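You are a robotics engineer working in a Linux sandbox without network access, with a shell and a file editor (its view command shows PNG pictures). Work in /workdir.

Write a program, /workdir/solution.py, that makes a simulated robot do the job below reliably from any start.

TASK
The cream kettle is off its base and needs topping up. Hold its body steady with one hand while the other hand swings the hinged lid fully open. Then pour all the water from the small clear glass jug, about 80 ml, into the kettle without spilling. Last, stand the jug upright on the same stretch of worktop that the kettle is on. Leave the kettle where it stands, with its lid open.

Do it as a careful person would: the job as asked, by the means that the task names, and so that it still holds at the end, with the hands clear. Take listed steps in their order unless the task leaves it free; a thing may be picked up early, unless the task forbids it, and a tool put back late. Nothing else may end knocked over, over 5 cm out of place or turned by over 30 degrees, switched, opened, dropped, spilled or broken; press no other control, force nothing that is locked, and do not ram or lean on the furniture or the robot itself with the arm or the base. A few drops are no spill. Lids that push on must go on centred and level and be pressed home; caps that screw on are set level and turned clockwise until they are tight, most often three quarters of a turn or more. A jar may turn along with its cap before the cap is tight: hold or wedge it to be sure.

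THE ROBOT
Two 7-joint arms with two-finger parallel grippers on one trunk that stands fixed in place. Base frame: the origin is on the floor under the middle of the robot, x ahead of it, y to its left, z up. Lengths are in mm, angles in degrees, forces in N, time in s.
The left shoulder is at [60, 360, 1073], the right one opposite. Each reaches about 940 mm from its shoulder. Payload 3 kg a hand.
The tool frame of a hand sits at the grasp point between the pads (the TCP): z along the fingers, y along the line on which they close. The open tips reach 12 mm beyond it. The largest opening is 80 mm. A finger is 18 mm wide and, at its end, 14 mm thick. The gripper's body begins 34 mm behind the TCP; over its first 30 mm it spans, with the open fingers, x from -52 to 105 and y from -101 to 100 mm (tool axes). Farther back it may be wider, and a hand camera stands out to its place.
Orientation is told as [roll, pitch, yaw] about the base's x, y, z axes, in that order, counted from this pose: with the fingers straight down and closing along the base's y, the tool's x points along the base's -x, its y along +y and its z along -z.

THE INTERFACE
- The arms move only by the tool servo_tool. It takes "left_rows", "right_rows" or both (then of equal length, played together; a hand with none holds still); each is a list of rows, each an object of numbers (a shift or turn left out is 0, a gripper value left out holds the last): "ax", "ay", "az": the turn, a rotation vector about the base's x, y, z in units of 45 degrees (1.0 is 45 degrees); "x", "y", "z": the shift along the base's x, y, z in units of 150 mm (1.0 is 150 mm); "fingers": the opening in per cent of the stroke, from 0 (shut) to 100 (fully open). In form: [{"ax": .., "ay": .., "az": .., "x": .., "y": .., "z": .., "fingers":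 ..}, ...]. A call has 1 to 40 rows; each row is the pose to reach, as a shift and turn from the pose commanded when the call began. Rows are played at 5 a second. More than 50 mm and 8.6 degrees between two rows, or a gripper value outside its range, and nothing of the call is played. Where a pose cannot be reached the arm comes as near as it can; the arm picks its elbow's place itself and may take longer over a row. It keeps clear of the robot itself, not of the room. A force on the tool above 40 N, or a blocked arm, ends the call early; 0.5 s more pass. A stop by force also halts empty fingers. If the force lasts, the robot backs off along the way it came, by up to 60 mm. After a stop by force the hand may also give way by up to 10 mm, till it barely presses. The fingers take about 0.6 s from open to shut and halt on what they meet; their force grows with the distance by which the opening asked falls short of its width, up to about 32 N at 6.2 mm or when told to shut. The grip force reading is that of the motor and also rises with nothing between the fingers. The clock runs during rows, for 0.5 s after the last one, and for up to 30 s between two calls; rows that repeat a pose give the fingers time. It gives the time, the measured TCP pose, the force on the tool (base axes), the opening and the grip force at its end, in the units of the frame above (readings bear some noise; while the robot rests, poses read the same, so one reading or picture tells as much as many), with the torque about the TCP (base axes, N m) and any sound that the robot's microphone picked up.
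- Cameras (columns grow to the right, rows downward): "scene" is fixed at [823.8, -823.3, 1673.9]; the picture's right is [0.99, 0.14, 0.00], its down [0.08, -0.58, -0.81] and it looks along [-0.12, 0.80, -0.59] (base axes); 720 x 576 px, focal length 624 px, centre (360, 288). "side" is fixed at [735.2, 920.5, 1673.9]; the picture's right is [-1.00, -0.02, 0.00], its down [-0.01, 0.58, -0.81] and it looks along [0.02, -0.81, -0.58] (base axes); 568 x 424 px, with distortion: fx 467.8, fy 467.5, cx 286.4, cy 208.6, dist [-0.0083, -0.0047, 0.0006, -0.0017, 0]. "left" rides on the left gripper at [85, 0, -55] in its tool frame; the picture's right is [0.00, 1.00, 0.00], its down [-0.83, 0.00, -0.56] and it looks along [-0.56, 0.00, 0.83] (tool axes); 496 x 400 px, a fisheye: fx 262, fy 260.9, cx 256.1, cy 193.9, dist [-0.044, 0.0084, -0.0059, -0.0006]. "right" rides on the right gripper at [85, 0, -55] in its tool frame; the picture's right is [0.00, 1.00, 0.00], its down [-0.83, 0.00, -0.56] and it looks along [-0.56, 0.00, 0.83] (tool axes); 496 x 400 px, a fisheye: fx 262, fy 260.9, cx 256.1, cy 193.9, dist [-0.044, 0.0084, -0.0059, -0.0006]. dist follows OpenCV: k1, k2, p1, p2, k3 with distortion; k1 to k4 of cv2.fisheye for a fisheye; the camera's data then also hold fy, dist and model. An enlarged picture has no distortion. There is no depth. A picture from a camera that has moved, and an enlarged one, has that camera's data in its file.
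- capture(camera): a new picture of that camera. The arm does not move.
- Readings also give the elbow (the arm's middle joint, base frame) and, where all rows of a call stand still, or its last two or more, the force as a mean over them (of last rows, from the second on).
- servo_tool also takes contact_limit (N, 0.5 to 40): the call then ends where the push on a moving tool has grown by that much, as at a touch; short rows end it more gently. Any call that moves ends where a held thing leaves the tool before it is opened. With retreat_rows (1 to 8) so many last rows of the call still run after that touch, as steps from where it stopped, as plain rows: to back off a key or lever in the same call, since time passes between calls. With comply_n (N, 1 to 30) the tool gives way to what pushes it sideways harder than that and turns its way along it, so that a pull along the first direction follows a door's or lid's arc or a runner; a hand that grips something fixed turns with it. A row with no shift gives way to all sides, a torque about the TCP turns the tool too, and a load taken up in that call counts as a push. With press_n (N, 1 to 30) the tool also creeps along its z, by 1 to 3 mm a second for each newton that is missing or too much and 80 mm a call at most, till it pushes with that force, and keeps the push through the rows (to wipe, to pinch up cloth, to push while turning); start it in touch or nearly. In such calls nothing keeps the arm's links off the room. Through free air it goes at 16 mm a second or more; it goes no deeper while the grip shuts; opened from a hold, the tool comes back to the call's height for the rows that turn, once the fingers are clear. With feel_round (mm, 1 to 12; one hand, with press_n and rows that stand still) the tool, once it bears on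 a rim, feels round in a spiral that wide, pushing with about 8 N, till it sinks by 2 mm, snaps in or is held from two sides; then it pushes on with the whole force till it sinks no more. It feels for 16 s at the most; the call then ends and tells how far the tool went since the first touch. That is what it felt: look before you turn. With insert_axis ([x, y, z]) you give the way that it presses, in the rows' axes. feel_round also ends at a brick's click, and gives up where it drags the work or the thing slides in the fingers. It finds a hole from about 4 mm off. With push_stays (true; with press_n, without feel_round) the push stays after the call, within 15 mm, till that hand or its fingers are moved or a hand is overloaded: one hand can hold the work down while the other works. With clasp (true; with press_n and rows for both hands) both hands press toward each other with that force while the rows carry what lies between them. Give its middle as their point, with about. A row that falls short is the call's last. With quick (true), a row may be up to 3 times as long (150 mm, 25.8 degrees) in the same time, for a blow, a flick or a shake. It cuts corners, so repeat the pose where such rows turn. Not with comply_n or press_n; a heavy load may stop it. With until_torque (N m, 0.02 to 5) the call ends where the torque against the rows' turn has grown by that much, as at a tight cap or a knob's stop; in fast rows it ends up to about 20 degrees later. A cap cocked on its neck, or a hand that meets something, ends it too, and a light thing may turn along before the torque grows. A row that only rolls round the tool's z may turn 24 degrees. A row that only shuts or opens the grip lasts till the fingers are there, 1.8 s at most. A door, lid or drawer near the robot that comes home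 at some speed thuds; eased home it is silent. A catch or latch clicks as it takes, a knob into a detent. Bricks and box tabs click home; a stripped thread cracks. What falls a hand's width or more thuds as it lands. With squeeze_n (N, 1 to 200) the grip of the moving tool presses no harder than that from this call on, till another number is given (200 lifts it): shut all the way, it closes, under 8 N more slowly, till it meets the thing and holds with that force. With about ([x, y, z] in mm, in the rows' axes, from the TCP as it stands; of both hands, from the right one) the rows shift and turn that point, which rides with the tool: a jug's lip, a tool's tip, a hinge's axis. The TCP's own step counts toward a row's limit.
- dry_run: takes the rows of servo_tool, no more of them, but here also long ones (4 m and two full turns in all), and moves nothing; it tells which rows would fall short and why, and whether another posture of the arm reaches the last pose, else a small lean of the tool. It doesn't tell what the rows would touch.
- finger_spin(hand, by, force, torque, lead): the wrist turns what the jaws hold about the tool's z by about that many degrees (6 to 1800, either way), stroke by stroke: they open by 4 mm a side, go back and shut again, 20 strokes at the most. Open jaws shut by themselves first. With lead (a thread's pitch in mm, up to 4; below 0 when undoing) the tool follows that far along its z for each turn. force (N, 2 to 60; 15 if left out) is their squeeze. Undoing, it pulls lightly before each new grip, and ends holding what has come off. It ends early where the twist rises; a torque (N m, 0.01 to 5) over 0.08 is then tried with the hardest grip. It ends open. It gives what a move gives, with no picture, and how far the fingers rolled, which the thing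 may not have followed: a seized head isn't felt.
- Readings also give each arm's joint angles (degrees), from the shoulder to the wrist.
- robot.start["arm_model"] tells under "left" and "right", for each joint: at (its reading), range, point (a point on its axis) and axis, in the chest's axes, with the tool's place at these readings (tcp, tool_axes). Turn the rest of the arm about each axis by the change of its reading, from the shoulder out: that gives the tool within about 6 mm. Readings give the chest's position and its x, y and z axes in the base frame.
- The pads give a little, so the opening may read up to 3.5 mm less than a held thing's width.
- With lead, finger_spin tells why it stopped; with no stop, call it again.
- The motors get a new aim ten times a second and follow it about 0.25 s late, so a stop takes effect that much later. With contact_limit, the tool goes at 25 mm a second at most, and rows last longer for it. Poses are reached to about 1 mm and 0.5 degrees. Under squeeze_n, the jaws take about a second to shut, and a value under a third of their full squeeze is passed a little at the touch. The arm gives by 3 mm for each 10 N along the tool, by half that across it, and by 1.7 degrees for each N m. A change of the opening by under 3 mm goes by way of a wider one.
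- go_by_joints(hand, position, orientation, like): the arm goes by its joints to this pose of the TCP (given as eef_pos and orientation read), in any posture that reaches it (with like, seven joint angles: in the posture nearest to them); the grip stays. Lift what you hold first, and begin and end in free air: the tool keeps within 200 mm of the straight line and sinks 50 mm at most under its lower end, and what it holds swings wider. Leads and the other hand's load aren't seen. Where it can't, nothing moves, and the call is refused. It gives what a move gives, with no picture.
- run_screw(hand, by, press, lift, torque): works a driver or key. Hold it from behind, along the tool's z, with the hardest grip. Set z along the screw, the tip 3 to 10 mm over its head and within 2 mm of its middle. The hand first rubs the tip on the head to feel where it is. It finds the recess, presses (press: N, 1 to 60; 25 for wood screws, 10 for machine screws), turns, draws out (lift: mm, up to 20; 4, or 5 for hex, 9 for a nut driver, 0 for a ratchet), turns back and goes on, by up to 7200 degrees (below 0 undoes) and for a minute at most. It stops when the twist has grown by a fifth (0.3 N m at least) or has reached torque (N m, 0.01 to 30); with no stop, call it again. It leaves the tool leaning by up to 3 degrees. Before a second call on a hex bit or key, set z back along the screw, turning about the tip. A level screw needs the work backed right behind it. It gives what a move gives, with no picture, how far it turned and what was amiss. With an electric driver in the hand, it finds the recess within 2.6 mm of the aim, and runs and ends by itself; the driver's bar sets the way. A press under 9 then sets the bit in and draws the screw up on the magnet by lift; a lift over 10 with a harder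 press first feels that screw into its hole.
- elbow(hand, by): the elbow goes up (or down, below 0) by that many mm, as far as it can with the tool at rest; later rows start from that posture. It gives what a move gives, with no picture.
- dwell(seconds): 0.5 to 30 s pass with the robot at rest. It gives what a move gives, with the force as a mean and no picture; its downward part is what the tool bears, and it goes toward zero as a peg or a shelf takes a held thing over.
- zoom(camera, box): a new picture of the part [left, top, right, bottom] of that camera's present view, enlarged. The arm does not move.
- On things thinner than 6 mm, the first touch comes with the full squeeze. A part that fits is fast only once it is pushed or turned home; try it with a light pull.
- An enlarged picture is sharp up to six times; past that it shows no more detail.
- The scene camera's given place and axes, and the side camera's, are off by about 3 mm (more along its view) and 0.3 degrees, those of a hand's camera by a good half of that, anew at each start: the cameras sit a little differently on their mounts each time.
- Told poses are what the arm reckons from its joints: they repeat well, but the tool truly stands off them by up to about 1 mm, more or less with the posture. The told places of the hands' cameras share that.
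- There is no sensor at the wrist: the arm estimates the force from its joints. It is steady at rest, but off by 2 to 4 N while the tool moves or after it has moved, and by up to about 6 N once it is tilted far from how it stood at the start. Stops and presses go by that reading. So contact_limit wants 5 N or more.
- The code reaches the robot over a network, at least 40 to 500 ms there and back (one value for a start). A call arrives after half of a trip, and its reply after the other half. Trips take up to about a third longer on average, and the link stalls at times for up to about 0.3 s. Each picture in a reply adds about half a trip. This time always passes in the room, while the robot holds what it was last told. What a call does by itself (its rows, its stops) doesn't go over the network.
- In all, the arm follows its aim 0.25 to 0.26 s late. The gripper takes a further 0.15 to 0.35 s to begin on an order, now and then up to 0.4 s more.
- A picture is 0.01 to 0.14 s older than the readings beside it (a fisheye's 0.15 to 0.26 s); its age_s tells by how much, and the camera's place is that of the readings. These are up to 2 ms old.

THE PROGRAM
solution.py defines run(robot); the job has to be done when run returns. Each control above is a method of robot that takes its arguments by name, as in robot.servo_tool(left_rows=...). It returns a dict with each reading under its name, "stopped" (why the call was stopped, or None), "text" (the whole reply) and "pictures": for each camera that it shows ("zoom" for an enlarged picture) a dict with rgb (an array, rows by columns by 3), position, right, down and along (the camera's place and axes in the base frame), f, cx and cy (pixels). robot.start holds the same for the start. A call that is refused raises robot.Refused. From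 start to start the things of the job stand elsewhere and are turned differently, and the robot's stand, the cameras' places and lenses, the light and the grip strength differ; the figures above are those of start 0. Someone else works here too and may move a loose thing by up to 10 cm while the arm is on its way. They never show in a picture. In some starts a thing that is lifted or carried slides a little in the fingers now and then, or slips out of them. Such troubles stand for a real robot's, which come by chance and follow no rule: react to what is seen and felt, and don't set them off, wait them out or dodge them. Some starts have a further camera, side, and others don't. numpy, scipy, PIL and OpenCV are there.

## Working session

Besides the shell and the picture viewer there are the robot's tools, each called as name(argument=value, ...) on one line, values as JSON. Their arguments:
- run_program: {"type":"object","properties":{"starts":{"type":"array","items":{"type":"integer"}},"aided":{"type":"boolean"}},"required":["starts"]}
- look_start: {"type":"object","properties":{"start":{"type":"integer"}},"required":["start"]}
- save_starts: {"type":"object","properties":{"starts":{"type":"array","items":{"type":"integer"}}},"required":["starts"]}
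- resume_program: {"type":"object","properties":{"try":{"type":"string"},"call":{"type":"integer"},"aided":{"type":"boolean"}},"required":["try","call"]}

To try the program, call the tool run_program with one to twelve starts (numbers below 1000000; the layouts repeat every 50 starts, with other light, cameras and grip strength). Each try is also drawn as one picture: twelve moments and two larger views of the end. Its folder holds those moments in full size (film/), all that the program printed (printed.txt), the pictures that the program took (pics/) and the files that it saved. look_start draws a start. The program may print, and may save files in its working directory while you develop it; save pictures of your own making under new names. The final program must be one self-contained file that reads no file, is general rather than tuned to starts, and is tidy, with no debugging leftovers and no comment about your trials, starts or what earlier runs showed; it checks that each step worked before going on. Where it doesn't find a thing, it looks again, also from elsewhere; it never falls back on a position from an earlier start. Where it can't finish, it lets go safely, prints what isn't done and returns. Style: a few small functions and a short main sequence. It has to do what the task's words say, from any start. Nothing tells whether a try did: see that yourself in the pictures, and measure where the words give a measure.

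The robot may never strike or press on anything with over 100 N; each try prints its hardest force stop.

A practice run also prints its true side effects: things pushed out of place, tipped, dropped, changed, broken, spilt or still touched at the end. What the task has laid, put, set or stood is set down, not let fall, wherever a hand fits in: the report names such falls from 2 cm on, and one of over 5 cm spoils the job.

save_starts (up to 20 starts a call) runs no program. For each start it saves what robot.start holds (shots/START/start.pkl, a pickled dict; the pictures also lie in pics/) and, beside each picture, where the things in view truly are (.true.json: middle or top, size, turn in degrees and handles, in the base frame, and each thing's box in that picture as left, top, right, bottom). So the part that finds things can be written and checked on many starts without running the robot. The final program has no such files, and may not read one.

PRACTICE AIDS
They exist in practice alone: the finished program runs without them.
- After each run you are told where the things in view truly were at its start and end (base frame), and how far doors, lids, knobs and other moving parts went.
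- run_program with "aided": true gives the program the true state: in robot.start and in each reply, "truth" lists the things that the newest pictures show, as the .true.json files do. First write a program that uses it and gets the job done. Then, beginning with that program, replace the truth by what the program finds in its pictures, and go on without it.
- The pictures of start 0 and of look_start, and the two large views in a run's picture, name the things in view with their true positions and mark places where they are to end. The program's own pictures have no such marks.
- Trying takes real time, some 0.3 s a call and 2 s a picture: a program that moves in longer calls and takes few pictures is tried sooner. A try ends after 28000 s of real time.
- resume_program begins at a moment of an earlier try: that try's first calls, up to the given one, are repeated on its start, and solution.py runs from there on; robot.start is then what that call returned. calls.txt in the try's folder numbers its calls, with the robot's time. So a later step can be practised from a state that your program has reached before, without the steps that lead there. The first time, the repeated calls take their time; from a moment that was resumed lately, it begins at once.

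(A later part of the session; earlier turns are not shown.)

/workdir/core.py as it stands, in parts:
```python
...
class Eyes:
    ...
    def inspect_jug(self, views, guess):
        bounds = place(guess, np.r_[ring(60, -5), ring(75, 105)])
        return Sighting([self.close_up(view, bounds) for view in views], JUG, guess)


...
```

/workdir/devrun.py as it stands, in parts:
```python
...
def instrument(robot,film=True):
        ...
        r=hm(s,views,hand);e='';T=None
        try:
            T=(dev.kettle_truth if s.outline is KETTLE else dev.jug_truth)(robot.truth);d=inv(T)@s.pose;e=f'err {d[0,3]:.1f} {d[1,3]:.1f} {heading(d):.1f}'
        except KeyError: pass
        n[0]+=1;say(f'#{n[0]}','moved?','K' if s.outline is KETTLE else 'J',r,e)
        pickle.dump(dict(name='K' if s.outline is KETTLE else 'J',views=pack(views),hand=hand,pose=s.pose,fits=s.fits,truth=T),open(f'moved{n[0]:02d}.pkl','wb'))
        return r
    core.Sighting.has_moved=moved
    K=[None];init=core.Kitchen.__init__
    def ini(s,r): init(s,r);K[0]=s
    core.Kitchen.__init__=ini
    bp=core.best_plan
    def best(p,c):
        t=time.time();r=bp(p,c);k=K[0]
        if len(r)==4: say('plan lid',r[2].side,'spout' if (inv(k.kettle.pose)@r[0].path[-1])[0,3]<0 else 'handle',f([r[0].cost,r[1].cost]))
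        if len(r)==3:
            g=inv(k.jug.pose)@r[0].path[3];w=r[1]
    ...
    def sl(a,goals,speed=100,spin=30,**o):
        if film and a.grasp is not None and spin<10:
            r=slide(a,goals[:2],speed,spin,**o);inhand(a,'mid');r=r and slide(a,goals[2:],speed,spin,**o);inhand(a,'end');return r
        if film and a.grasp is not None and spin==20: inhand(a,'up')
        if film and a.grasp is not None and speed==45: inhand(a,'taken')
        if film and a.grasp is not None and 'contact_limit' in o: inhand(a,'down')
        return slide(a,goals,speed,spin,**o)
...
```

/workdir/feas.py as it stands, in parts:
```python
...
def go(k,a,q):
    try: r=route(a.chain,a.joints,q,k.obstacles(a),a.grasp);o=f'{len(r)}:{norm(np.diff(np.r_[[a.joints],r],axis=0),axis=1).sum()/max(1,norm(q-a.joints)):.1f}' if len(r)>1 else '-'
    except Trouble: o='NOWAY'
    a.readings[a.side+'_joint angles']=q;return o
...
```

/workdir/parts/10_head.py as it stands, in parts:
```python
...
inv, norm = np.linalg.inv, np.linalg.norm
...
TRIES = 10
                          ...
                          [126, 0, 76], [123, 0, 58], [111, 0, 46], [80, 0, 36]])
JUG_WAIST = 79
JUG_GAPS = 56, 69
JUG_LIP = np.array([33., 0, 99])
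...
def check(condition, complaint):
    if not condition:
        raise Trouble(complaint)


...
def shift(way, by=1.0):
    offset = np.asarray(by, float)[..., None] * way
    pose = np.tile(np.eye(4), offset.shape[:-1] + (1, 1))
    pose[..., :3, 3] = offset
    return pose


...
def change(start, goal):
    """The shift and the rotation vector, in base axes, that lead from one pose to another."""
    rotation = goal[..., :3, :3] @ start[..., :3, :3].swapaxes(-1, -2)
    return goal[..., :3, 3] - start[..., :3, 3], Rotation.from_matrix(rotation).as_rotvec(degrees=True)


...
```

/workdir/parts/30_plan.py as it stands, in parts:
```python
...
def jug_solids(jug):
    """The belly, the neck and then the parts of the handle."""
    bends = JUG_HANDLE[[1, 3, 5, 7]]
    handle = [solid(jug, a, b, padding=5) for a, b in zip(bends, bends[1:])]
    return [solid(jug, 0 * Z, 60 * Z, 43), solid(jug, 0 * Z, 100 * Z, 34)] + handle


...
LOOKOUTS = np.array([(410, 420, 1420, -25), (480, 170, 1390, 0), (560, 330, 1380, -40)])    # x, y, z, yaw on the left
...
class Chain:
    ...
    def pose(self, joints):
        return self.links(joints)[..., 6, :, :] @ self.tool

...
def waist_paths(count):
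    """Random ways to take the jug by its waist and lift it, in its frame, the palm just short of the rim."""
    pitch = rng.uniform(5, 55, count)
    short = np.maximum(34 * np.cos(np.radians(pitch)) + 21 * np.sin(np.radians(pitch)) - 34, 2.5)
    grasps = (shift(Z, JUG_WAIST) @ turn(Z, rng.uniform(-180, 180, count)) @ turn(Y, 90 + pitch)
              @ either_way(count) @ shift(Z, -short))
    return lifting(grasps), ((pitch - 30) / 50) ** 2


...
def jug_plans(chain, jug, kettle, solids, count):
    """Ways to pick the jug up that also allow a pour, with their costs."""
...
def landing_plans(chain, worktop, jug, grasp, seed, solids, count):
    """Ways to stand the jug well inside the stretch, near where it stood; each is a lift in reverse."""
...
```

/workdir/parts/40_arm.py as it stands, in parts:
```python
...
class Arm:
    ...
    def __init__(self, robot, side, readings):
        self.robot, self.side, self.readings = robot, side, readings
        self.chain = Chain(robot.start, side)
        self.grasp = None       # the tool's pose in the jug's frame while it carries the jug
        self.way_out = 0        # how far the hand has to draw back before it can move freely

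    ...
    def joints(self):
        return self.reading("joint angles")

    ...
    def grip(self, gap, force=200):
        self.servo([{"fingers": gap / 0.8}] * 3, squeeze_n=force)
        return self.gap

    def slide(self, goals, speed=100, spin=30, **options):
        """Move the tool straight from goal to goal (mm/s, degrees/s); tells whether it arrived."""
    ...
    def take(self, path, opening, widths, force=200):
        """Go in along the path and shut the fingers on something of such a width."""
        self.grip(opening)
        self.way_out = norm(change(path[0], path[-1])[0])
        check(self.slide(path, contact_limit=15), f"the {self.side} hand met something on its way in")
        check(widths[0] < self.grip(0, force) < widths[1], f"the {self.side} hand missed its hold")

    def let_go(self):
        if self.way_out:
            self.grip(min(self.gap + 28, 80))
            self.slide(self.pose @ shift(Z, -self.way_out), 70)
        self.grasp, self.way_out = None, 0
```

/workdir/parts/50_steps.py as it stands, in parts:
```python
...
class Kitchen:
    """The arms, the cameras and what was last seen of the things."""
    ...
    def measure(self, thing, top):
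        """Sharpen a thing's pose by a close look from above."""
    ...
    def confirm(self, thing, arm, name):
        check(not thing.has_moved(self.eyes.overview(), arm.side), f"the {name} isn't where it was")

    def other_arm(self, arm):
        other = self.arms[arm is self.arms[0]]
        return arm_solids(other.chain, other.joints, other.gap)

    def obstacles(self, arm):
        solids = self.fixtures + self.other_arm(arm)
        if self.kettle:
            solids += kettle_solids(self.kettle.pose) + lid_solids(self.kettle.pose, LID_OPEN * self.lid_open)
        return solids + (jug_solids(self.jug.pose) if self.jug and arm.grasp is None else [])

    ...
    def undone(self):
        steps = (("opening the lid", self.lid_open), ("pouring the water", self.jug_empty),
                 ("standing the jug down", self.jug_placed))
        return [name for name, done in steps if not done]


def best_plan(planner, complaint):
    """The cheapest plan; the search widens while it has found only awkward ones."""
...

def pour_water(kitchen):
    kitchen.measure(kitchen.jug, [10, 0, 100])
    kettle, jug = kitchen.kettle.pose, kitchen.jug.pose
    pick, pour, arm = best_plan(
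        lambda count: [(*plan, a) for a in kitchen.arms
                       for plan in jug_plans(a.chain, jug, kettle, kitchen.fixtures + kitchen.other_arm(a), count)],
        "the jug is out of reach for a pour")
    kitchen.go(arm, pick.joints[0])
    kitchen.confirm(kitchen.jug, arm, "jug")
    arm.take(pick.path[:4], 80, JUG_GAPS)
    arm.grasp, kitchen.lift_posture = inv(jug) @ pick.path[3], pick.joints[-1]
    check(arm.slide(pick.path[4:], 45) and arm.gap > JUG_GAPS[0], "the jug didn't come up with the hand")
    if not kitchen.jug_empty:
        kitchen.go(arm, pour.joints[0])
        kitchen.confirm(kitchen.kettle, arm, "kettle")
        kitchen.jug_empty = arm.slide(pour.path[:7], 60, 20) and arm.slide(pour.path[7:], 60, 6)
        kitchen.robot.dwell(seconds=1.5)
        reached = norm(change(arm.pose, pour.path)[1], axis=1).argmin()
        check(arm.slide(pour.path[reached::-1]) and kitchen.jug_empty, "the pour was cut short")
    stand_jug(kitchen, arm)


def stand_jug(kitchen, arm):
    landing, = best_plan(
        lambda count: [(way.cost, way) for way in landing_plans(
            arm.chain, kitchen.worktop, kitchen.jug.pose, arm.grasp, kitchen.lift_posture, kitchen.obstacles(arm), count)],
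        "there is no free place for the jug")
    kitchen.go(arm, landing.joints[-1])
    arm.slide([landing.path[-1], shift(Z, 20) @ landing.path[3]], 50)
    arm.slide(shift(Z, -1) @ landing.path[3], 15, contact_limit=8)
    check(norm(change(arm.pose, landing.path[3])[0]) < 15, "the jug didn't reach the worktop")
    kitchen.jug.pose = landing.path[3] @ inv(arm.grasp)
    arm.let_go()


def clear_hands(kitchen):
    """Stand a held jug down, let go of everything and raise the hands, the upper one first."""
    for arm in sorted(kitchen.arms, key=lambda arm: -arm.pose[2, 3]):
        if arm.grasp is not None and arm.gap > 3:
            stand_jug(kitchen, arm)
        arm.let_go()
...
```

run_program(starts=[100,101,102,103,104,105,106,108,109,110,111,113], aided=true)

```text
start 100: the program ran to its end; ended at 165 s after 112 calls; force stops 0; side effects: none; picture: runs/022_start100/film.png
truly, at the start (base frame, mm): kettle middle [692.0, 60.0, 1008.0], turned -87.0 degrees; kettle lid middle [691.0, 88.0, 1109.0], turned to -0.0 degrees (shut 0.0, open 82.0); glass jug middle [756.0, 386.0, 960.0], turned 95.0 degrees; right sink unit worktop top [838.0, 27.0, 910.0], turned -90.0 degrees
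truly, at the end (base frame, mm): kettle middle [692.0, 60.0, 1008.0], turned -87.0 degrees; kettle lid middle [691.0, 88.0, 1109.0], turned to -0.0 degrees (shut 0.0, open 82.0); glass jug middle [749.0, 386.0, 960.0], turned 94.0 degrees; right sink unit worktop top [838.0, 27.0, 910.0], turned -90.0 degrees
truly, parts that move: kettle lid turns from 0 (shut) to 82 (open) degrees: -0 at the start, -0 to -0 on the way, -0 at the end; kettle switch turns from 0 (shut) to 14 (open) degrees: -0 at the start, -0 to -0 on the way, -0 at the end; sink unit cupboard drawer slides from 0 (shut) to 475 (open) mm: 0 at the start, 0 to 0 on the way, 0 at the end; tap lever turns from 0 (shut) to 40 (open) degrees: 0 at the start, 0 to 0 on the way, 0 at the end; tap spout turns from 0 (shut) to 60 (open) degrees: 0 at the start, 0 to 0 on the way, 0 at the end
W10 [61.9 f1 u-0 t0] [61.9 f2 u-0 t1] [61.9 f2 u-1 t0] [61.9 f2 u-1 t0]
H25 [8.6 f0 u0 t0] [8.6 f-1 u-2 t3] [8.6 f-0 u-2 t3] [8.6 f-1 u-4 t3]
W45 [64.8 f2 u-1 t0] [62.7 f2 u-4 t2] [62.7 f2 u-4 t2] [62.7 f3 u-5 t2]
W10 [62.3 f2 u-1 t0] [62.3 f1 u-0 t0] [62.3 f1 u-1 t0] [61.6 f-2 u-1 t6]
H25 [8.6 f-0 u0 t0] [8.6 f-1 u-1 t0] [8.6 f-1 u0 t0] [8.6 f-1 u1 t1]
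W45 [64.4 f1 u-1 t0] [62.9 f1 u-3 t0] [62.9 f1 u-3 t0] [62.9 f0 u-4 t0]

start 101: the program ran to its end; ended at 52 s after 30 calls; force stops 0; side effects: jug tipped; spilled 66 ml or g; something was spilt; picture: runs/022_start101/film.png
truly, at the start (base frame, mm): kettle middle [571.0, -181.0, 1008.0], turned -45.0 degrees; kettle lid middle [552.0, -161.0, 1109.0], turned to -0.0 degrees (shut 0.0, open 82.0); glass jug middle [625.0, 133.0, 960.0], turned 80.0 degrees; right sink unit worktop top [788.0, 27.0, 910.0], turned -90.0 degrees
truly, at the end (base frame, mm): kettle middle [571.0, -181.0, 1008.0], turned -45.0 degrees; kettle lid middle [552.0, -161.0, 1109.0], turned to -0.0 degrees (shut 0.0, open 82.0); glass jug middle [728.0, 117.0, 943.0], turned -10.0 degrees; right sink unit worktop top [788.0, 27.0, 910.0], turned -90.0 degrees; lid middle [916.0, 150.0, 1017.0], turned -90.0 degrees; tea tin middle [916.0, 150.0, 966.0], turned -90.0 degrees; mug middle [956.0, 270.0, 957.0], turned 0.0 degrees; sink unit cupboard drawer middle [725.0, -29.0, 778.0], slid to 0.0 (shut 0.0, open 475.0); kettle base middle [898.0, -82.0, 921.0], turned -90.0 degrees
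truly, parts that move: kettle lid turns from 0 (shut) to 82 (open) degrees: -0 at the start, -0 to -0 on the way, -0 at the end; sink unit cupboard drawer slides from 0 (shut) to 475 (open) mm: 0 at the start, 0 to 0 on the way, 0 at the end; kettle switch turns from 0 (shut) to 14 (open) degrees: -0 at the start, -0 to -0 on the way, -0 at the end
W10 [62.6 f1 u-1 t0] [62.6 f2 u-1 t0] [62.6 f2 u-0 t0] [62.2 f-1 u-0 t4]
H25 [8.3 f0 u-0 t0] LOST at 70  [0.0 f-7 u-86 t92]

start 102: the program ran to its end; ended at 119 s after 73 calls; force stops 0; side effects: none; picture: runs/022_start102/film.png
truly, at the start (base frame, mm): kettle middle [606.0, 12.0, 1008.0], turned 35.0 degrees; kettle lid middle [582.0, -4.0, 1109.0], turned to -0.0 degrees (shut 0.0, open 82.0); glass jug middle [632.0, 352.0, 960.0], turned 3.0 degrees; right sink unit worktop top [788.0, 27.0, 910.0], turned -90.0 degrees
truly, at the end (base frame, mm): kettle middle [606.0, 12.0, 1008.0], turned 35.0 degrees; kettle lid middle [582.0, -4.0, 1109.0], turned to -0.0 degrees (shut 0.0, open 82.0); glass jug middle [615.0, 330.0, 960.0], turned 5.0 degrees; right sink unit worktop top [788.0, 27.0, 910.0], turned -90.0 degrees
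truly, parts that move: kettle lid turns from 0 (shut) to 82 (open) degrees: -0 at the start, -0 to -0 on the way, -0 at the end; kettle switch turns from 0 (shut) to 14 (open) degrees: -0 at the start, -0 to -0 on the way, -0 at the end; sink unit cupboard drawer slides from 0 (shut) to 475 (open) mm: 0 at the start, 0 to 0 on the way, 0 at the end
W10 [61.9 f1 u0 t0] [61.9 f1 u-0 t1] [61.4 f-4 u-1 t8] [61.4 f-4 u0 t9]
handle (25, 40, 55) no pick
W45 [64.8 f2 u-1 t0] [63.4 f2 u-3 t0] [63.4 f2 u-3 t1] [63.4 f1 u-3 t0]
W10 [61.9 f1 u1 t0] LOST at 60  [54.5 f-17 u-60 t0]
handle (25, 40, 55) no pick
W45 [64.1 f2 u-1 t0] [62.9 f1 u-4 t0] [62.9 f0 u-3 t0] [62.9 f1 u-3 t0]

start 103: the program ran to its end; ended at 130 s after 74 calls; force stops 0; side effects: none; picture: runs/022_start103/film.png
truly, at the start (base frame, mm): kettle middle [622.0, -73.0, 1008.0], turned 84.0 degrees; kettle lid middle [619.0, -101.0, 1109.0], turned to -0.0 degrees (shut 0.0, open 82.0); glass jug middle [656.0, 210.0, 960.0], turned -91.0 degrees; right sink unit worktop top [838.0, 27.0, 910.0], turned -90.0 degrees
truly, at the end (base frame, mm): kettle middle [622.0, -73.0, 1008.0], turned 84.0 degrees; kettle lid middle [619.0, -101.0, 1109.0], turned to -0.0 degrees (shut 0.0, open 82.0); glass jug middle [658.0, 204.0, 960.0], turned -86.0 degrees; right sink unit worktop top [838.0, 27.0, 910.0], turned -90.0 degrees
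truly, parts that move: kettle lid turns from 0 (shut) to 82 (open) degrees: -0 at the start, -0 to -0 on the way, -0 at the end; kettle switch turns from 0 (shut) to 14 (open) degrees: -0 at the start, -0 to -0 on the way, -0 at the end; sink unit cupboard drawer slides from 0 (shut) to 475 (open) mm: 0 at the start, 0 to 0 on the way, 0 at the end
W10 [62.4 f1 u-0 t0] [62.4 f2 u-0 t0] [62.4 f1 u-0 t0] [62.4 f1 u-0 t1]
handle (25, 40, 55) no pick
W45 [65.4 f1 u-1 t0] [63.6 f1 u-4 t0] [63.6 f1 u-4 t0] [63.6 f2 u-4 t0]
W10 [62.4 f1 u-1 t0] [62.4 f1 u-1 t0] [62.4 f1 u-1 t0] [62.4 f1 u-1 t0]
handle (25, 40, 55) no pick
W45 [64.5 f1 u-2 t0] [63.6 f1 u-3 t0] [63.6 f1 u-3 t0] [63.6 f1 u-4 t0]

start 104: the program ran to its end; ended at 167 s after 112 calls; force stops 0; side effects: none; picture: runs/022_start104/film.png
truly, at the start (base frame, mm): kettle middle [627.0, 20.0, 1008.0], turned -134.0 degrees; kettle lid middle [647.0, 40.0, 1109.0], turned to -0.0 degrees (shut 0.0, open 82.0); glass jug middle [517.0, 401.0, 960.0], turned 91.0 degrees; right sink unit worktop top [788.0, 78.0, 910.0], turned -90.0 degrees
truly, at the end (base frame, mm): kettle middle [627.0, 20.0, 1008.0], turned -134.0 degrees; kettle lid middle [647.0, 40.0, 1109.0], turned to -0.0 degrees (shut 0.0, open 82.0); glass jug middle [516.0, 399.0, 960.0], turned 95.0 degrees; right sink unit worktop top [788.0, 78.0, 910.0], turned -90.0 degrees
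truly, parts that move: kettle lid turns from 0 (shut) to 82 (open) degrees: -0 at the start, -0 to -0 on the way, -0 at the end; kettle switch turns from 0 (shut) to 14 (open) degrees: -0 at the start, -0 to -0 on the way, -0 at the end; sink unit cupboard drawer slides from 0 (shut) to 475 (open) mm: 0 at the start, 0 to 0 on the way, 0 at the end
W10 [61.9 f1 u1 t0] [61.9 f2 u-0 t1] [61.9 f1 u-0 t1] [61.9 f2 u0 t1]
H25 [8.5 f-0 u0 t0] [8.5 f0 u0 t0] [8.5 f-0 u-1 t0] [8.5 f-0 u-0 t1]
W45 [64.4 f2 u-1 t0] [63.1 f2 u-3 t0] [63.1 f1 u-3 t1] [63.1 f2 u-3 t0]
W10 [62.4 f2 u1 t0] [64.7 f-6 u-25 t4] [64.7 f-6 u-26 t4] [64.7 f-5 u-25 t4]
H25 [8.5 f-0 u0 t0] [8.5 f-0 u1 t0] [8.5 f0 u-0 t0] [8.5 f-0 u-1 t0]
W45 [64.0 f1 u-3 t0] [63.8 f1 u-3 t0] [63.8 f2 u-3 t0] [63.8 f2 u-3 t0]

start 105: the program ran to its end; ended at 159 s after 81 calls; force stops 0; side effects: none; picture: runs/022_start105/film.png
truly, at the start (base frame, mm): kettle middle [593.0, -164.0, 1008.0], turned -47.0 degrees; kettle lid middle [575.0, -143.0, 1109.0], turned to -0.0 degrees (shut 0.0, open 82.0); glass jug middle [705.0, 55.0, 960.0], turned -34.0 degrees; right sink unit worktop top [788.0, -22.0, 910.0], turned -90.0 degrees; kettle switch middle [539.0, -247.0, 932.0], turned to -0.0 degrees (shut 0.0, open 14.0)
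truly, at the end (base frame, mm): kettle middle [593.0, -164.0, 1008.0], turned -47.0 degrees; kettle lid middle [575.0, -143.0, 1109.0], turned to -0.0 degrees (shut 0.0, open 82.0); glass jug middle [694.0, 60.0, 960.0], turned -45.0 degrees; right sink unit worktop top [788.0, -22.0, 910.0], turned -90.0 degrees
truly, parts that move: kettle lid turns from 0 (shut) to 82 (open) degrees: -0 at the start, -0 to -0 on the way, -0 at the end; kettle switch turns from 0 (shut) to 14 (open) degrees: -0 at the start, -0 to -0 on the way, -0 at the end; sink unit cupboard drawer slides from 0 (shut) to 475 (open) mm: 0 at the start, 0 to 0 on the way, 0 at the end
W10 [62.4 f2 u0 t0] [62.4 f1 u0 t0] [62.4 f1 u0 t0] [62.4 f2 u0 t0]
handle (25, 40, 55) no pick
W45 [64.0 f1 u-1 t0] [63.1 f1 u-3 t0] [63.0 f1 u-1 t0] [62.8 f1 u-3 t0]
W10 [61.9 f1 u0 t0] [61.5 f-1 u0 t4] [61.5 f-1 u-0 t4] [61.5 f-1 u0 t4]
handle (25, 40, 55) no pick
W45 [64.4 f1 u-0 t0] LOST at 66  [54.0 f-13 u-66 t0]

start 106: the program ran to its end; ended at 116 s after 78 calls; force stops 0; side effects: none; picture: runs/022_start106/film.png
truly, at the start (base frame, mm): kettle middle [555.0, -113.0, 1008.0], turned 89.0 degrees; kettle lid middle [554.0, -141.0, 1109.0], turned to -0.0 degrees (shut 0.0, open 82.0); glass jug middle [633.0, 162.0, 960.0], turned -24.0 degrees; right sink unit worktop top [788.0, 78.0, 910.0], turned -90.0 degrees
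truly, at the end (base frame, mm): kettle middle [555.0, -113.0, 1008.0], turned 89.0 degrees; kettle lid middle [554.0, -141.0, 1109.0], turned to -0.0 degrees (shut 0.0, open 82.0); glass jug middle [635.0, 164.0, 960.0], turned -21.0 degrees; right sink unit worktop top [788.0, 78.0, 910.0], turned -90.0 degrees
truly, parts that move: kettle lid turns from 0 (shut) to 82 (open) degrees: -0 at the start, -0 to -0 on the way, -0 at the end; kettle switch turns from 0 (shut) to 14 (open) degrees: -0 at the start, -0 to -0 on the way, -0 at the end; sink unit cupboard drawer slides from 0 (shut) to 475 (open) mm: 0 at the start, 0 to 0 on the way, 0 at the end
W10 [62.5 f2 u-0 t0] [61.9 f2 u0 t2] [61.9 f2 u-0 t1] [61.7 f1 u-0 t2]
handle (25, 40, 55) no pick
W45 [63.7 f0 u-1 t0] [62.8 f1 u-4 t1] [62.8 f-0 u-3 t0] [62.8 f-0 u-3 t0]
W10 [62.1 f1 u-0 t0] [62.1 f2 u0 t1] [61.7 f1 u-1 t3] [61.7 f1 u-1 t3]
handle (25, 40, 55) no pick
W45 [63.9 f1 u-2 t0] [63.9 f1 u-3 t0] [63.0 f1 u-3 t0] [63.0 f1 u-3 t0]

start 108: the program ran to its end; ended at 194 s after 120 calls; force stops 0; side effects: none; picture: runs/022_start108/film.png
truly, at the start (base frame, mm): kettle middle [599.0, -196.0, 1008.0], turned -44.0 degrees; kettle lid middle [580.0, -176.0, 1109.0], turned to -0.0 degrees (shut 0.0, open 82.0); glass jug middle [537.0, 62.0, 960.0], turned 110.0 degrees; right sink unit worktop top [788.0, -22.0, 910.0], turned -90.0 degrees
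truly, at the end (base frame, mm): kettle middle [599.0, -196.0, 1008.0], turned -44.0 degrees; kettle lid middle [580.0, -176.0, 1109.0], turned to -0.0 degrees (shut 0.0, open 82.0); glass jug middle [536.0, 60.0, 960.0], turned 100.0 degrees; right sink unit worktop top [788.0, -22.0, 910.0], turned -90.0 degrees
truly, parts that move: kettle lid turns from 0 (shut) to 82 (open) degrees: -0 at the start, -0 to -0 on the way, -0 at the end; sink unit cupboard drawer slides from 0 (shut) to 475 (open) mm: 0 at the start, 0 to 0 on the way, 0 at the end; kettle switch turns from 0 (shut) to 14 (open) degrees: -0 at the start, -0 to -0 on the way, -0 at the end
W18 [62.6 f2 u0 t0] [62.6 f2 u-1 t0] [62.6 f2 u-0 t0] [62.6 f3 u-0 t0]
H25 [8.4 f-0 u-0 t0] [8.4 f-1 u0 t0] [8.4 f-1 u-0 t0] [8.4 f-0 u-1 t0]
W45 [63.8 f1 u-2 t0] [63.4 f0 u-3 t0] [63.4 f1 u-3 t0] [62.6 f1 u-3 t2]
W10 [62.4 f2 u-0 t0] [62.4 f2 u-0 t0] [62.4 f2 u-0 t0] [61.5 f-0 u-0 t5]
H25 [8.4 f-0 u-0 t0] [8.4 f-0 u-1 t0] [8.4 f-1 u-1 t0] [8.4 f-0 u-0 t0]
W45 [63.6 f1 u-2 t0] [63.6 f1 u-3 t0] [63.6 f1 u-3 t0] [63.6 f1 u-3 t1]

start 109: the program ran to its end; ended at 148 s after 103 calls; force stops 0; side effects: none; picture: runs/022_start109/film.png
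truly, at the start (base frame, mm): kettle middle [612.0, -122.0, 1008.0], turned 31.0 degrees; kettle lid middle [588.0, -136.0, 1109.0], turned to -0.0 degrees (shut 0.0, open 82.0); glass jug middle [559.0, 423.0, 960.0], turned -97.0 degrees; right sink unit worktop top [788.0, 78.0, 910.0], turned -90.0 degrees
truly, at the end (base frame, mm): kettle middle [612.0, -122.0, 1008.0], turned 31.0 degrees; kettle lid middle [588.0, -136.0, 1109.0], turned to -0.0 degrees (shut 0.0, open 82.0); glass jug middle [563.0, 335.0, 960.0], turned -99.0 degrees; right sink unit worktop top [788.0, 78.0, 910.0], turned -90.0 degrees
truly, parts that move: kettle lid turns from 0 (shut) to 82 (open) degrees: -0 at the start, -0 to -0 on the way, -0 at the end; sink unit cupboard drawer slides from 0 (shut) to 475 (open) mm: 0 at the start, 0 to 0 on the way, 0 at the end; kettle switch turns from 0 (shut) to 14 (open) degrees: -0 at the start, -0 to -0 on the way, -0 at the end
W10 [62.4 f1 u-0 t1] [62.4 f1 u-1 t1] [62.4 f1 u-0 t1] [62.4 f1 u0 t1]
H25 [8.4 f0 u-0 t0] LOST at 70  [0.0 f-80 u-65 t9]
W45 [65.1 f2 u-1 t0] [63.0 f1 u-5 t0] [63.0 f2 u-4 t0] [63.0 f2 u-4 t0]
W10 [62.4 f1 u-0 t0] [62.4 f2 u-0 t0] [62.2 f2 u-1 t2] [61.7 f-1 u-1 t4]
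H25 [8.4 f-0 u-0 t0] [8.4 f-1 u-1 t0] [8.4 f-0 u-1 t0] [8.4 f-0 u-1 t0]
W45 [64.0 f2 u-3 t0] [63.6 f3 u-4 t1] [63.6 f2 u-4 t0] [63.6 f3 u-4 t0]

start 110: the program ran to its end; ended at 133 s after 78 calls; force stops 0; side effects: none; picture: runs/022_start110/film.png
truly, at the start (base frame, mm): kettle middle [666.0, -238.0, 1008.0], turned -9.0 degrees; kettle lid middle [638.0, -233.0, 1109.0], turned to -0.0 degrees (shut 0.0, open 82.0); glass jug middle [744.0, 30.0, 960.0], turned 28.0 degrees; right sink unit worktop top [838.0, 27.0, 910.0], turned -90.0 degrees
truly, at the end (base frame, mm): kettle middle [666.0, -238.0, 1008.0], turned -9.0 degrees; kettle lid middle [638.0, -233.0, 1109.0], turned to -0.0 degrees (shut 0.0, open 82.0); glass jug middle [745.0, 32.0, 960.0], turned 36.0 degrees; right sink unit worktop top [838.0, 27.0, 910.0], turned -90.0 degrees
truly, parts that move: kettle lid turns from 0 (shut) to 82 (open) degrees: -0 at the start, -0 to -0 on the way, -0 at the end; sink unit cupboard drawer slides from 0 (shut) to 475 (open) mm: 0 at the start, 0 to 0 on the way, 0 at the end; kettle switch turns from 0 (shut) to 14 (open) degrees: -0 at the start, -0 to -0 on the way, -0 at the end
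W10 [61.9 f1 u-1 t0] [61.9 f1 u-0 t0] [61.9 f1 u-1 t0] [61.5 f0 u-1 t2]
handle (25, 40, 55) no pick
W45 [63.6 f2 u-3 t0] [63.6 f2 u-3 t0] [63.6 f2 u-3 t0] [63.6 f2 u-4 t0]
W10 [61.7 f1 u0 t0] [61.7 f1 u0 t0] [61.7 f1 u-0 t1] [61.7 f2 u-1 t0]
handle (25, 40, 55) no pick
W45 [63.6 f2 u-3 t0] [63.6 f1 u-3 t0] [63.6 f1 u-2 t0] [62.7 f1 u-3 t1]

start 111: the program ran to its end; ended at 201 s after 118 calls; force stops 0; side effects: none; picture: runs/022_start111/film.png
truly, at the start (base frame, mm): kettle middle [613.0, -100.0, 1008.0], turned -53.0 degrees; kettle lid middle [597.0, -77.0, 1109.0], turned to -0.0 degrees (shut 0.0, open 82.0); glass jug middle [723.0, 117.0, 960.0], turned -175.0 degrees; right sink unit worktop top [788.0, 27.0, 910.0], turned -90.0 degrees
truly, at the end (base frame, mm): kettle middle [613.0, -100.0, 1008.0], turned -53.0 degrees; kettle lid middle [597.0, -77.0, 1109.0], turned to -0.0 degrees (shut 0.0, open 82.0); glass jug middle [725.0, 117.0, 960.0], turned 180.0 degrees; right sink unit worktop top [788.0, 27.0, 910.0], turned -90.0 degrees
truly, parts that move: kettle lid turns from 0 (shut) to 82 (open) degrees: -0 at the start, -0 to -0 on the way, -0 at the end; sink unit cupboard drawer slides from 0 (shut) to 475 (open) mm: 0 at the start, 0 to 0 on the way, 0 at the end; kettle switch turns from 0 (shut) to 14 (open) degrees: -0 at the start, -0 to -0 on the way, -0 at the end
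W18 [62.8 f1 u-0 t0] [62.8 f1 u-0 t0] [62.8 f2 u-0 t1] [62.8 f1 u-0 t0]
H55 [8.5 f0 u-0 t0] [8.5 f-1 u-0 t0] [8.5 f-1 u-1 t0] [8.5 f-1 u-1 t0]
W45 [64.2 f0 u-1 t0] [63.0 f1 u-4 t0] [63.0 f0 u-3 t0] [63.0 f0 u-4 t0]
W18 [62.6 f2 u0 t0] [62.6 f2 u1 t0] [62.6 f3 u0 t0] [62.6 f1 u-0 t0]
H25 [8.5 f1 u0 t0] [8.5 f-0 u0 t0] [8.5 f-0 u-1 t1] [8.5 f0 u-1 t0]
W45 [64.9 f1 u-1 t0] [63.5 f1 u-3 t0] [63.5 f0 u-3 t1] [63.5 f1 u-3 t0]

start 113: the program ran to its end; ended at 121 s after 78 calls; force stops 0; side effects: none; picture: runs/022_start113/film.png
truly, at the start (base frame, mm): kettle middle [657.0, -80.0, 1008.0], turned -157.0 degrees; kettle lid middle [683.0, -70.0, 1109.0], turned to -0.0 degrees (shut 0.0, open 82.0); glass jug middle [773.0, 181.0, 960.0], turned -13.0 degrees; right sink unit worktop top [788.0, 27.0, 910.0], turned -90.0 degrees
truly, at the end (base frame, mm): kettle middle [657.0, -80.0, 1008.0], turned -157.0 degrees; kettle lid middle [683.0, -70.0, 1109.0], turned to -0.0 degrees (shut 0.0, open 82.0); glass jug middle [773.0, 176.0, 960.0], turned -24.0 degrees; right sink unit worktop top [788.0, 27.0, 910.0], turned -90.0 degrees
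truly, parts that move: kettle lid turns from 0 (shut) to 82 (open) degrees: -0 at the start, -0 to -0 on the way, -0 at the end; tap spout turns from 0 (shut) to 60 (open) degrees: 0 at the start, 0 to 0 on the way, 0 at the end; kettle switch turns from 0 (shut) to 14 (open) degrees: -0 at the start, -0 to -0 on the way, -0 at the end; sink unit cupboard drawer slides from 0 (shut) to 475 (open) mm: 0 at the start, 0 to 0 on the way, 0 at the end
W10 [62.3 f1 u-1 t0] [62.3 f1 u-1 t1] [62.3 f1 u-0 t0] [61.9 f-2 u-1 t4]
handle (25, 40, 55) no pick
W45 [64.5 f1 u-2 t0] [63.6 f1 u-4 t1] [63.6 f2 u-4 t0] [63.1 f1 u-4 t2]
W10 [62.4 f2 u-0 t0] [62.4 f2 u-1 t1] [62.4 f2 u-1 t0] [62.4 f2 u-1 t0]
handle (25, 40, 55) no pick
W45 [64.8 f1 u-1 t0] [63.0 f1 u-3 t0] [63.0 f1 u-4 t0] [63.0 f1 u-4 t0]
```

```bash
cd /workdir && python - <<'E'
def sub(p,*pairs):
    s=open(p).read()
    for a,b in pairs:
        assert s.count(a)==1,(p,a,s.count(a));s=s.replace(a,b)
    open(p,'w').write(s)
open('ed.py','w').write('''def sub(p,*pairs):
    s=open(p).read()
    for a,b in pairs:
        assert s.count(a)==1,(p,a,s.count(a));s=s.replace(a,b)
    open(p,'w').write(s)
''')
sub('parts/10_head.py',("JUG_WAIST = 79\nJUG_GAPS = 56, 69","JUG_WAIST = 79.5\nJUG_GAPS = 58, 69"))
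sub('parts/30_plan.py',("""    short = np.maximum(34 * np.cos(np.radians(pitch)) + 21 * np.sin(np.radians(pitch)) - 34, 2.5)
    grasps = (shift(Z, JUG_WAIST) @""","""    short = 34 * np.cos(np.radians(pitch)) + 20 * np.sin(np.radians(pitch)) - 35.5
    grasps = (shift(Z, JUG_WAIST + pitch / 25) @"""),("((pitch - 30) / 50) ** 2","((pitch - 38) / 45) ** 2"),("padding=5) for a, b","padding=7) for a, b"))
sub('parts/40_arm.py',("""        check(widths[0] < self.grip(0, force) < widths[1], f"the {self.side} hand missed its hold")
""","""        gap = self.grip(max(widths[0] - 4, 0), force)
        check(widths[0] < gap < widths[1], f"the {self.side} hand missed its hold")
        self.firm_gaps = widths[0], gap + 0.45

    def holds_firmly(self):
        \"\"\"False once the thing has left the fingers or slid on to a wider part of itself.\"\"\"
        return self.firm_gaps[0] < self.gap < self.firm_gaps[1]
"""),("""        self.way_out = 0 ""","""        self.firm_gaps = 0, 0
        self.way_out = 0 """))
s=open('parts/50_steps.py').read()
a=s.index('def pour_water');
s=s[:a]+'''def pour_water(kitchen):
    kitchen.measure(kitchen.jug, [10, 0, 100])
    kettle, jug = kitchen.kettle.pose, kitchen.jug.pose
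    pick, pour, arm = best_plan(
        lambda count: [(*plan, a) for a in kitchen.arms
                       for plan in jug_plans(a.chain, jug, kettle, kitchen.fixtures + kitchen.other_arm(a), count)],
        "the jug is out of reach for a pour")
    kitchen.go(arm, pick.joints[0])
    kitchen.confirm(kitchen.jug, arm, "jug")
    arm.take(pick.path[:4], 80, JUG_GAPS)
    arm.grasp, kitchen.lift_posture = inv(jug) @ pick.path[3], pick.joints[-1]
    check(arm.slide(pick.path[4:], 35) and arm.holds_firmly(), "the jug slipped as it was lifted")
    if not kitchen.jug_empty:
        tip_jug(kitchen, arm, pour)
    stand_jug(kitchen, arm)


def tip_jug(kitchen, arm, pour):
    kitchen.go(arm, pour.joints[0])
    check(arm.holds_firmly(), "the jug slipped as it was carried")
    kitchen.confirm(kitchen.kettle, arm, "kettle")
    kitchen.jug_empty = arm.slide(pour.path[:7], 60, 20) and arm.holds_firmly() and arm.slide(pour.path[7:], 60, 6)
    kitchen.robot.dwell(seconds=1.5)
    reached = norm(change(arm.pose, pour.path)[1], axis=1).argmin()
    check(arm.slide(pour.path[reached::-1]) and kitchen.jug_empty, "the pour was cut short")


def stand_jug(kitchen, arm):
    landing, = best_plan(
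        lambda count: [(way.cost, way) for way in landing_plans(
            arm.chain, kitchen.worktop, kitchen.jug.pose, arm.grasp, kitchen.lift_posture, kitchen.obstacles(arm), count)],
        "there is no free place for the jug")
    kitchen.go(arm, landing.joints[-1])
    arm.slide([landing.path[-1], landing.path[-2]], 50)
    arm.slide(shift(Z, -1) @ landing.path[3], 15, contact_limit=9)
    check(norm(change(arm.pose, landing.path[3])[0]) < (10 if arm.holds_firmly() else 33),
          "the jug didn't reach the worktop")
    kitchen.jug.pose = landing.path[3] @ inv(arm.grasp)
    arm.let_go()


def clear_hands(kitchen):
    """Stand a held jug down, let go of everything and raise the hands, the upper one first."""
    for arm in sorted(kitchen.arms, key=lambda arm: -arm.pose[2, 3]):
        if arm.grasp is not None and arm.gap > JUG_GAPS[0]:
            stand_jug(kitchen, arm)
        arm.let_go()
        kitchen.go(arm, arm.chain.rest)


def look_around(kitchen):
    """Survey the worktop, if need be from other places; tells whether everything was found."""
    for lookout in range(len(LOOKOUTS)):
        for arm in kitchen.arms:
            kitchen.go(arm, arm.chain.lookouts[lookout])
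        try:
            kitchen.survey()
        except Trouble as trouble:
            print(f"Setback: {trouble}.")
        else:
            clear_hands(kitchen)
            return True
    return False


def run(robot):
    kitchen = Kitchen(robot)
    for tries_left in range(TRIES, -1, -1):
        try:
            clear_hands(kitchen)
            if not (look_around(kitchen) and kitchen.undone() and tries_left):
                break
            (pour_water if kitchen.lid_open else open_lid)(kitchen)
        except (Trouble, robot.Refused) as trouble:
            print(f"Setback: {trouble}.")
    print(f"Not done: {', '.join(kitchen.undone())}." if kitchen.undone() else "Done.")
'''
open('parts/50_steps.py','w').write(s)
sub('devrun.py',("speed==45","speed==35"),("    K=[None];init","""    sv=core.Kitchen.survey
    def survey(k):
        sv(k)
        if not k.lid_open: k.eyes.inspect_jug(k.jug.views,k.jug.pose)
    core.Kitchen.survey=survey
    K=[None];init"""))
E
./build.sh; cp devrun.py solution.py; python feas.py '[3]'
```

```text
3  Vr 3 dq104 - - lH 1.9+3.3 - - - - 8s | Vl 1 dq49 - - r 2.2+6.1 a47 az145 cam- h116 to-86 dq57 4:1.0 4:1.1 L0.9 4:1.1 4:1.0 19s
```

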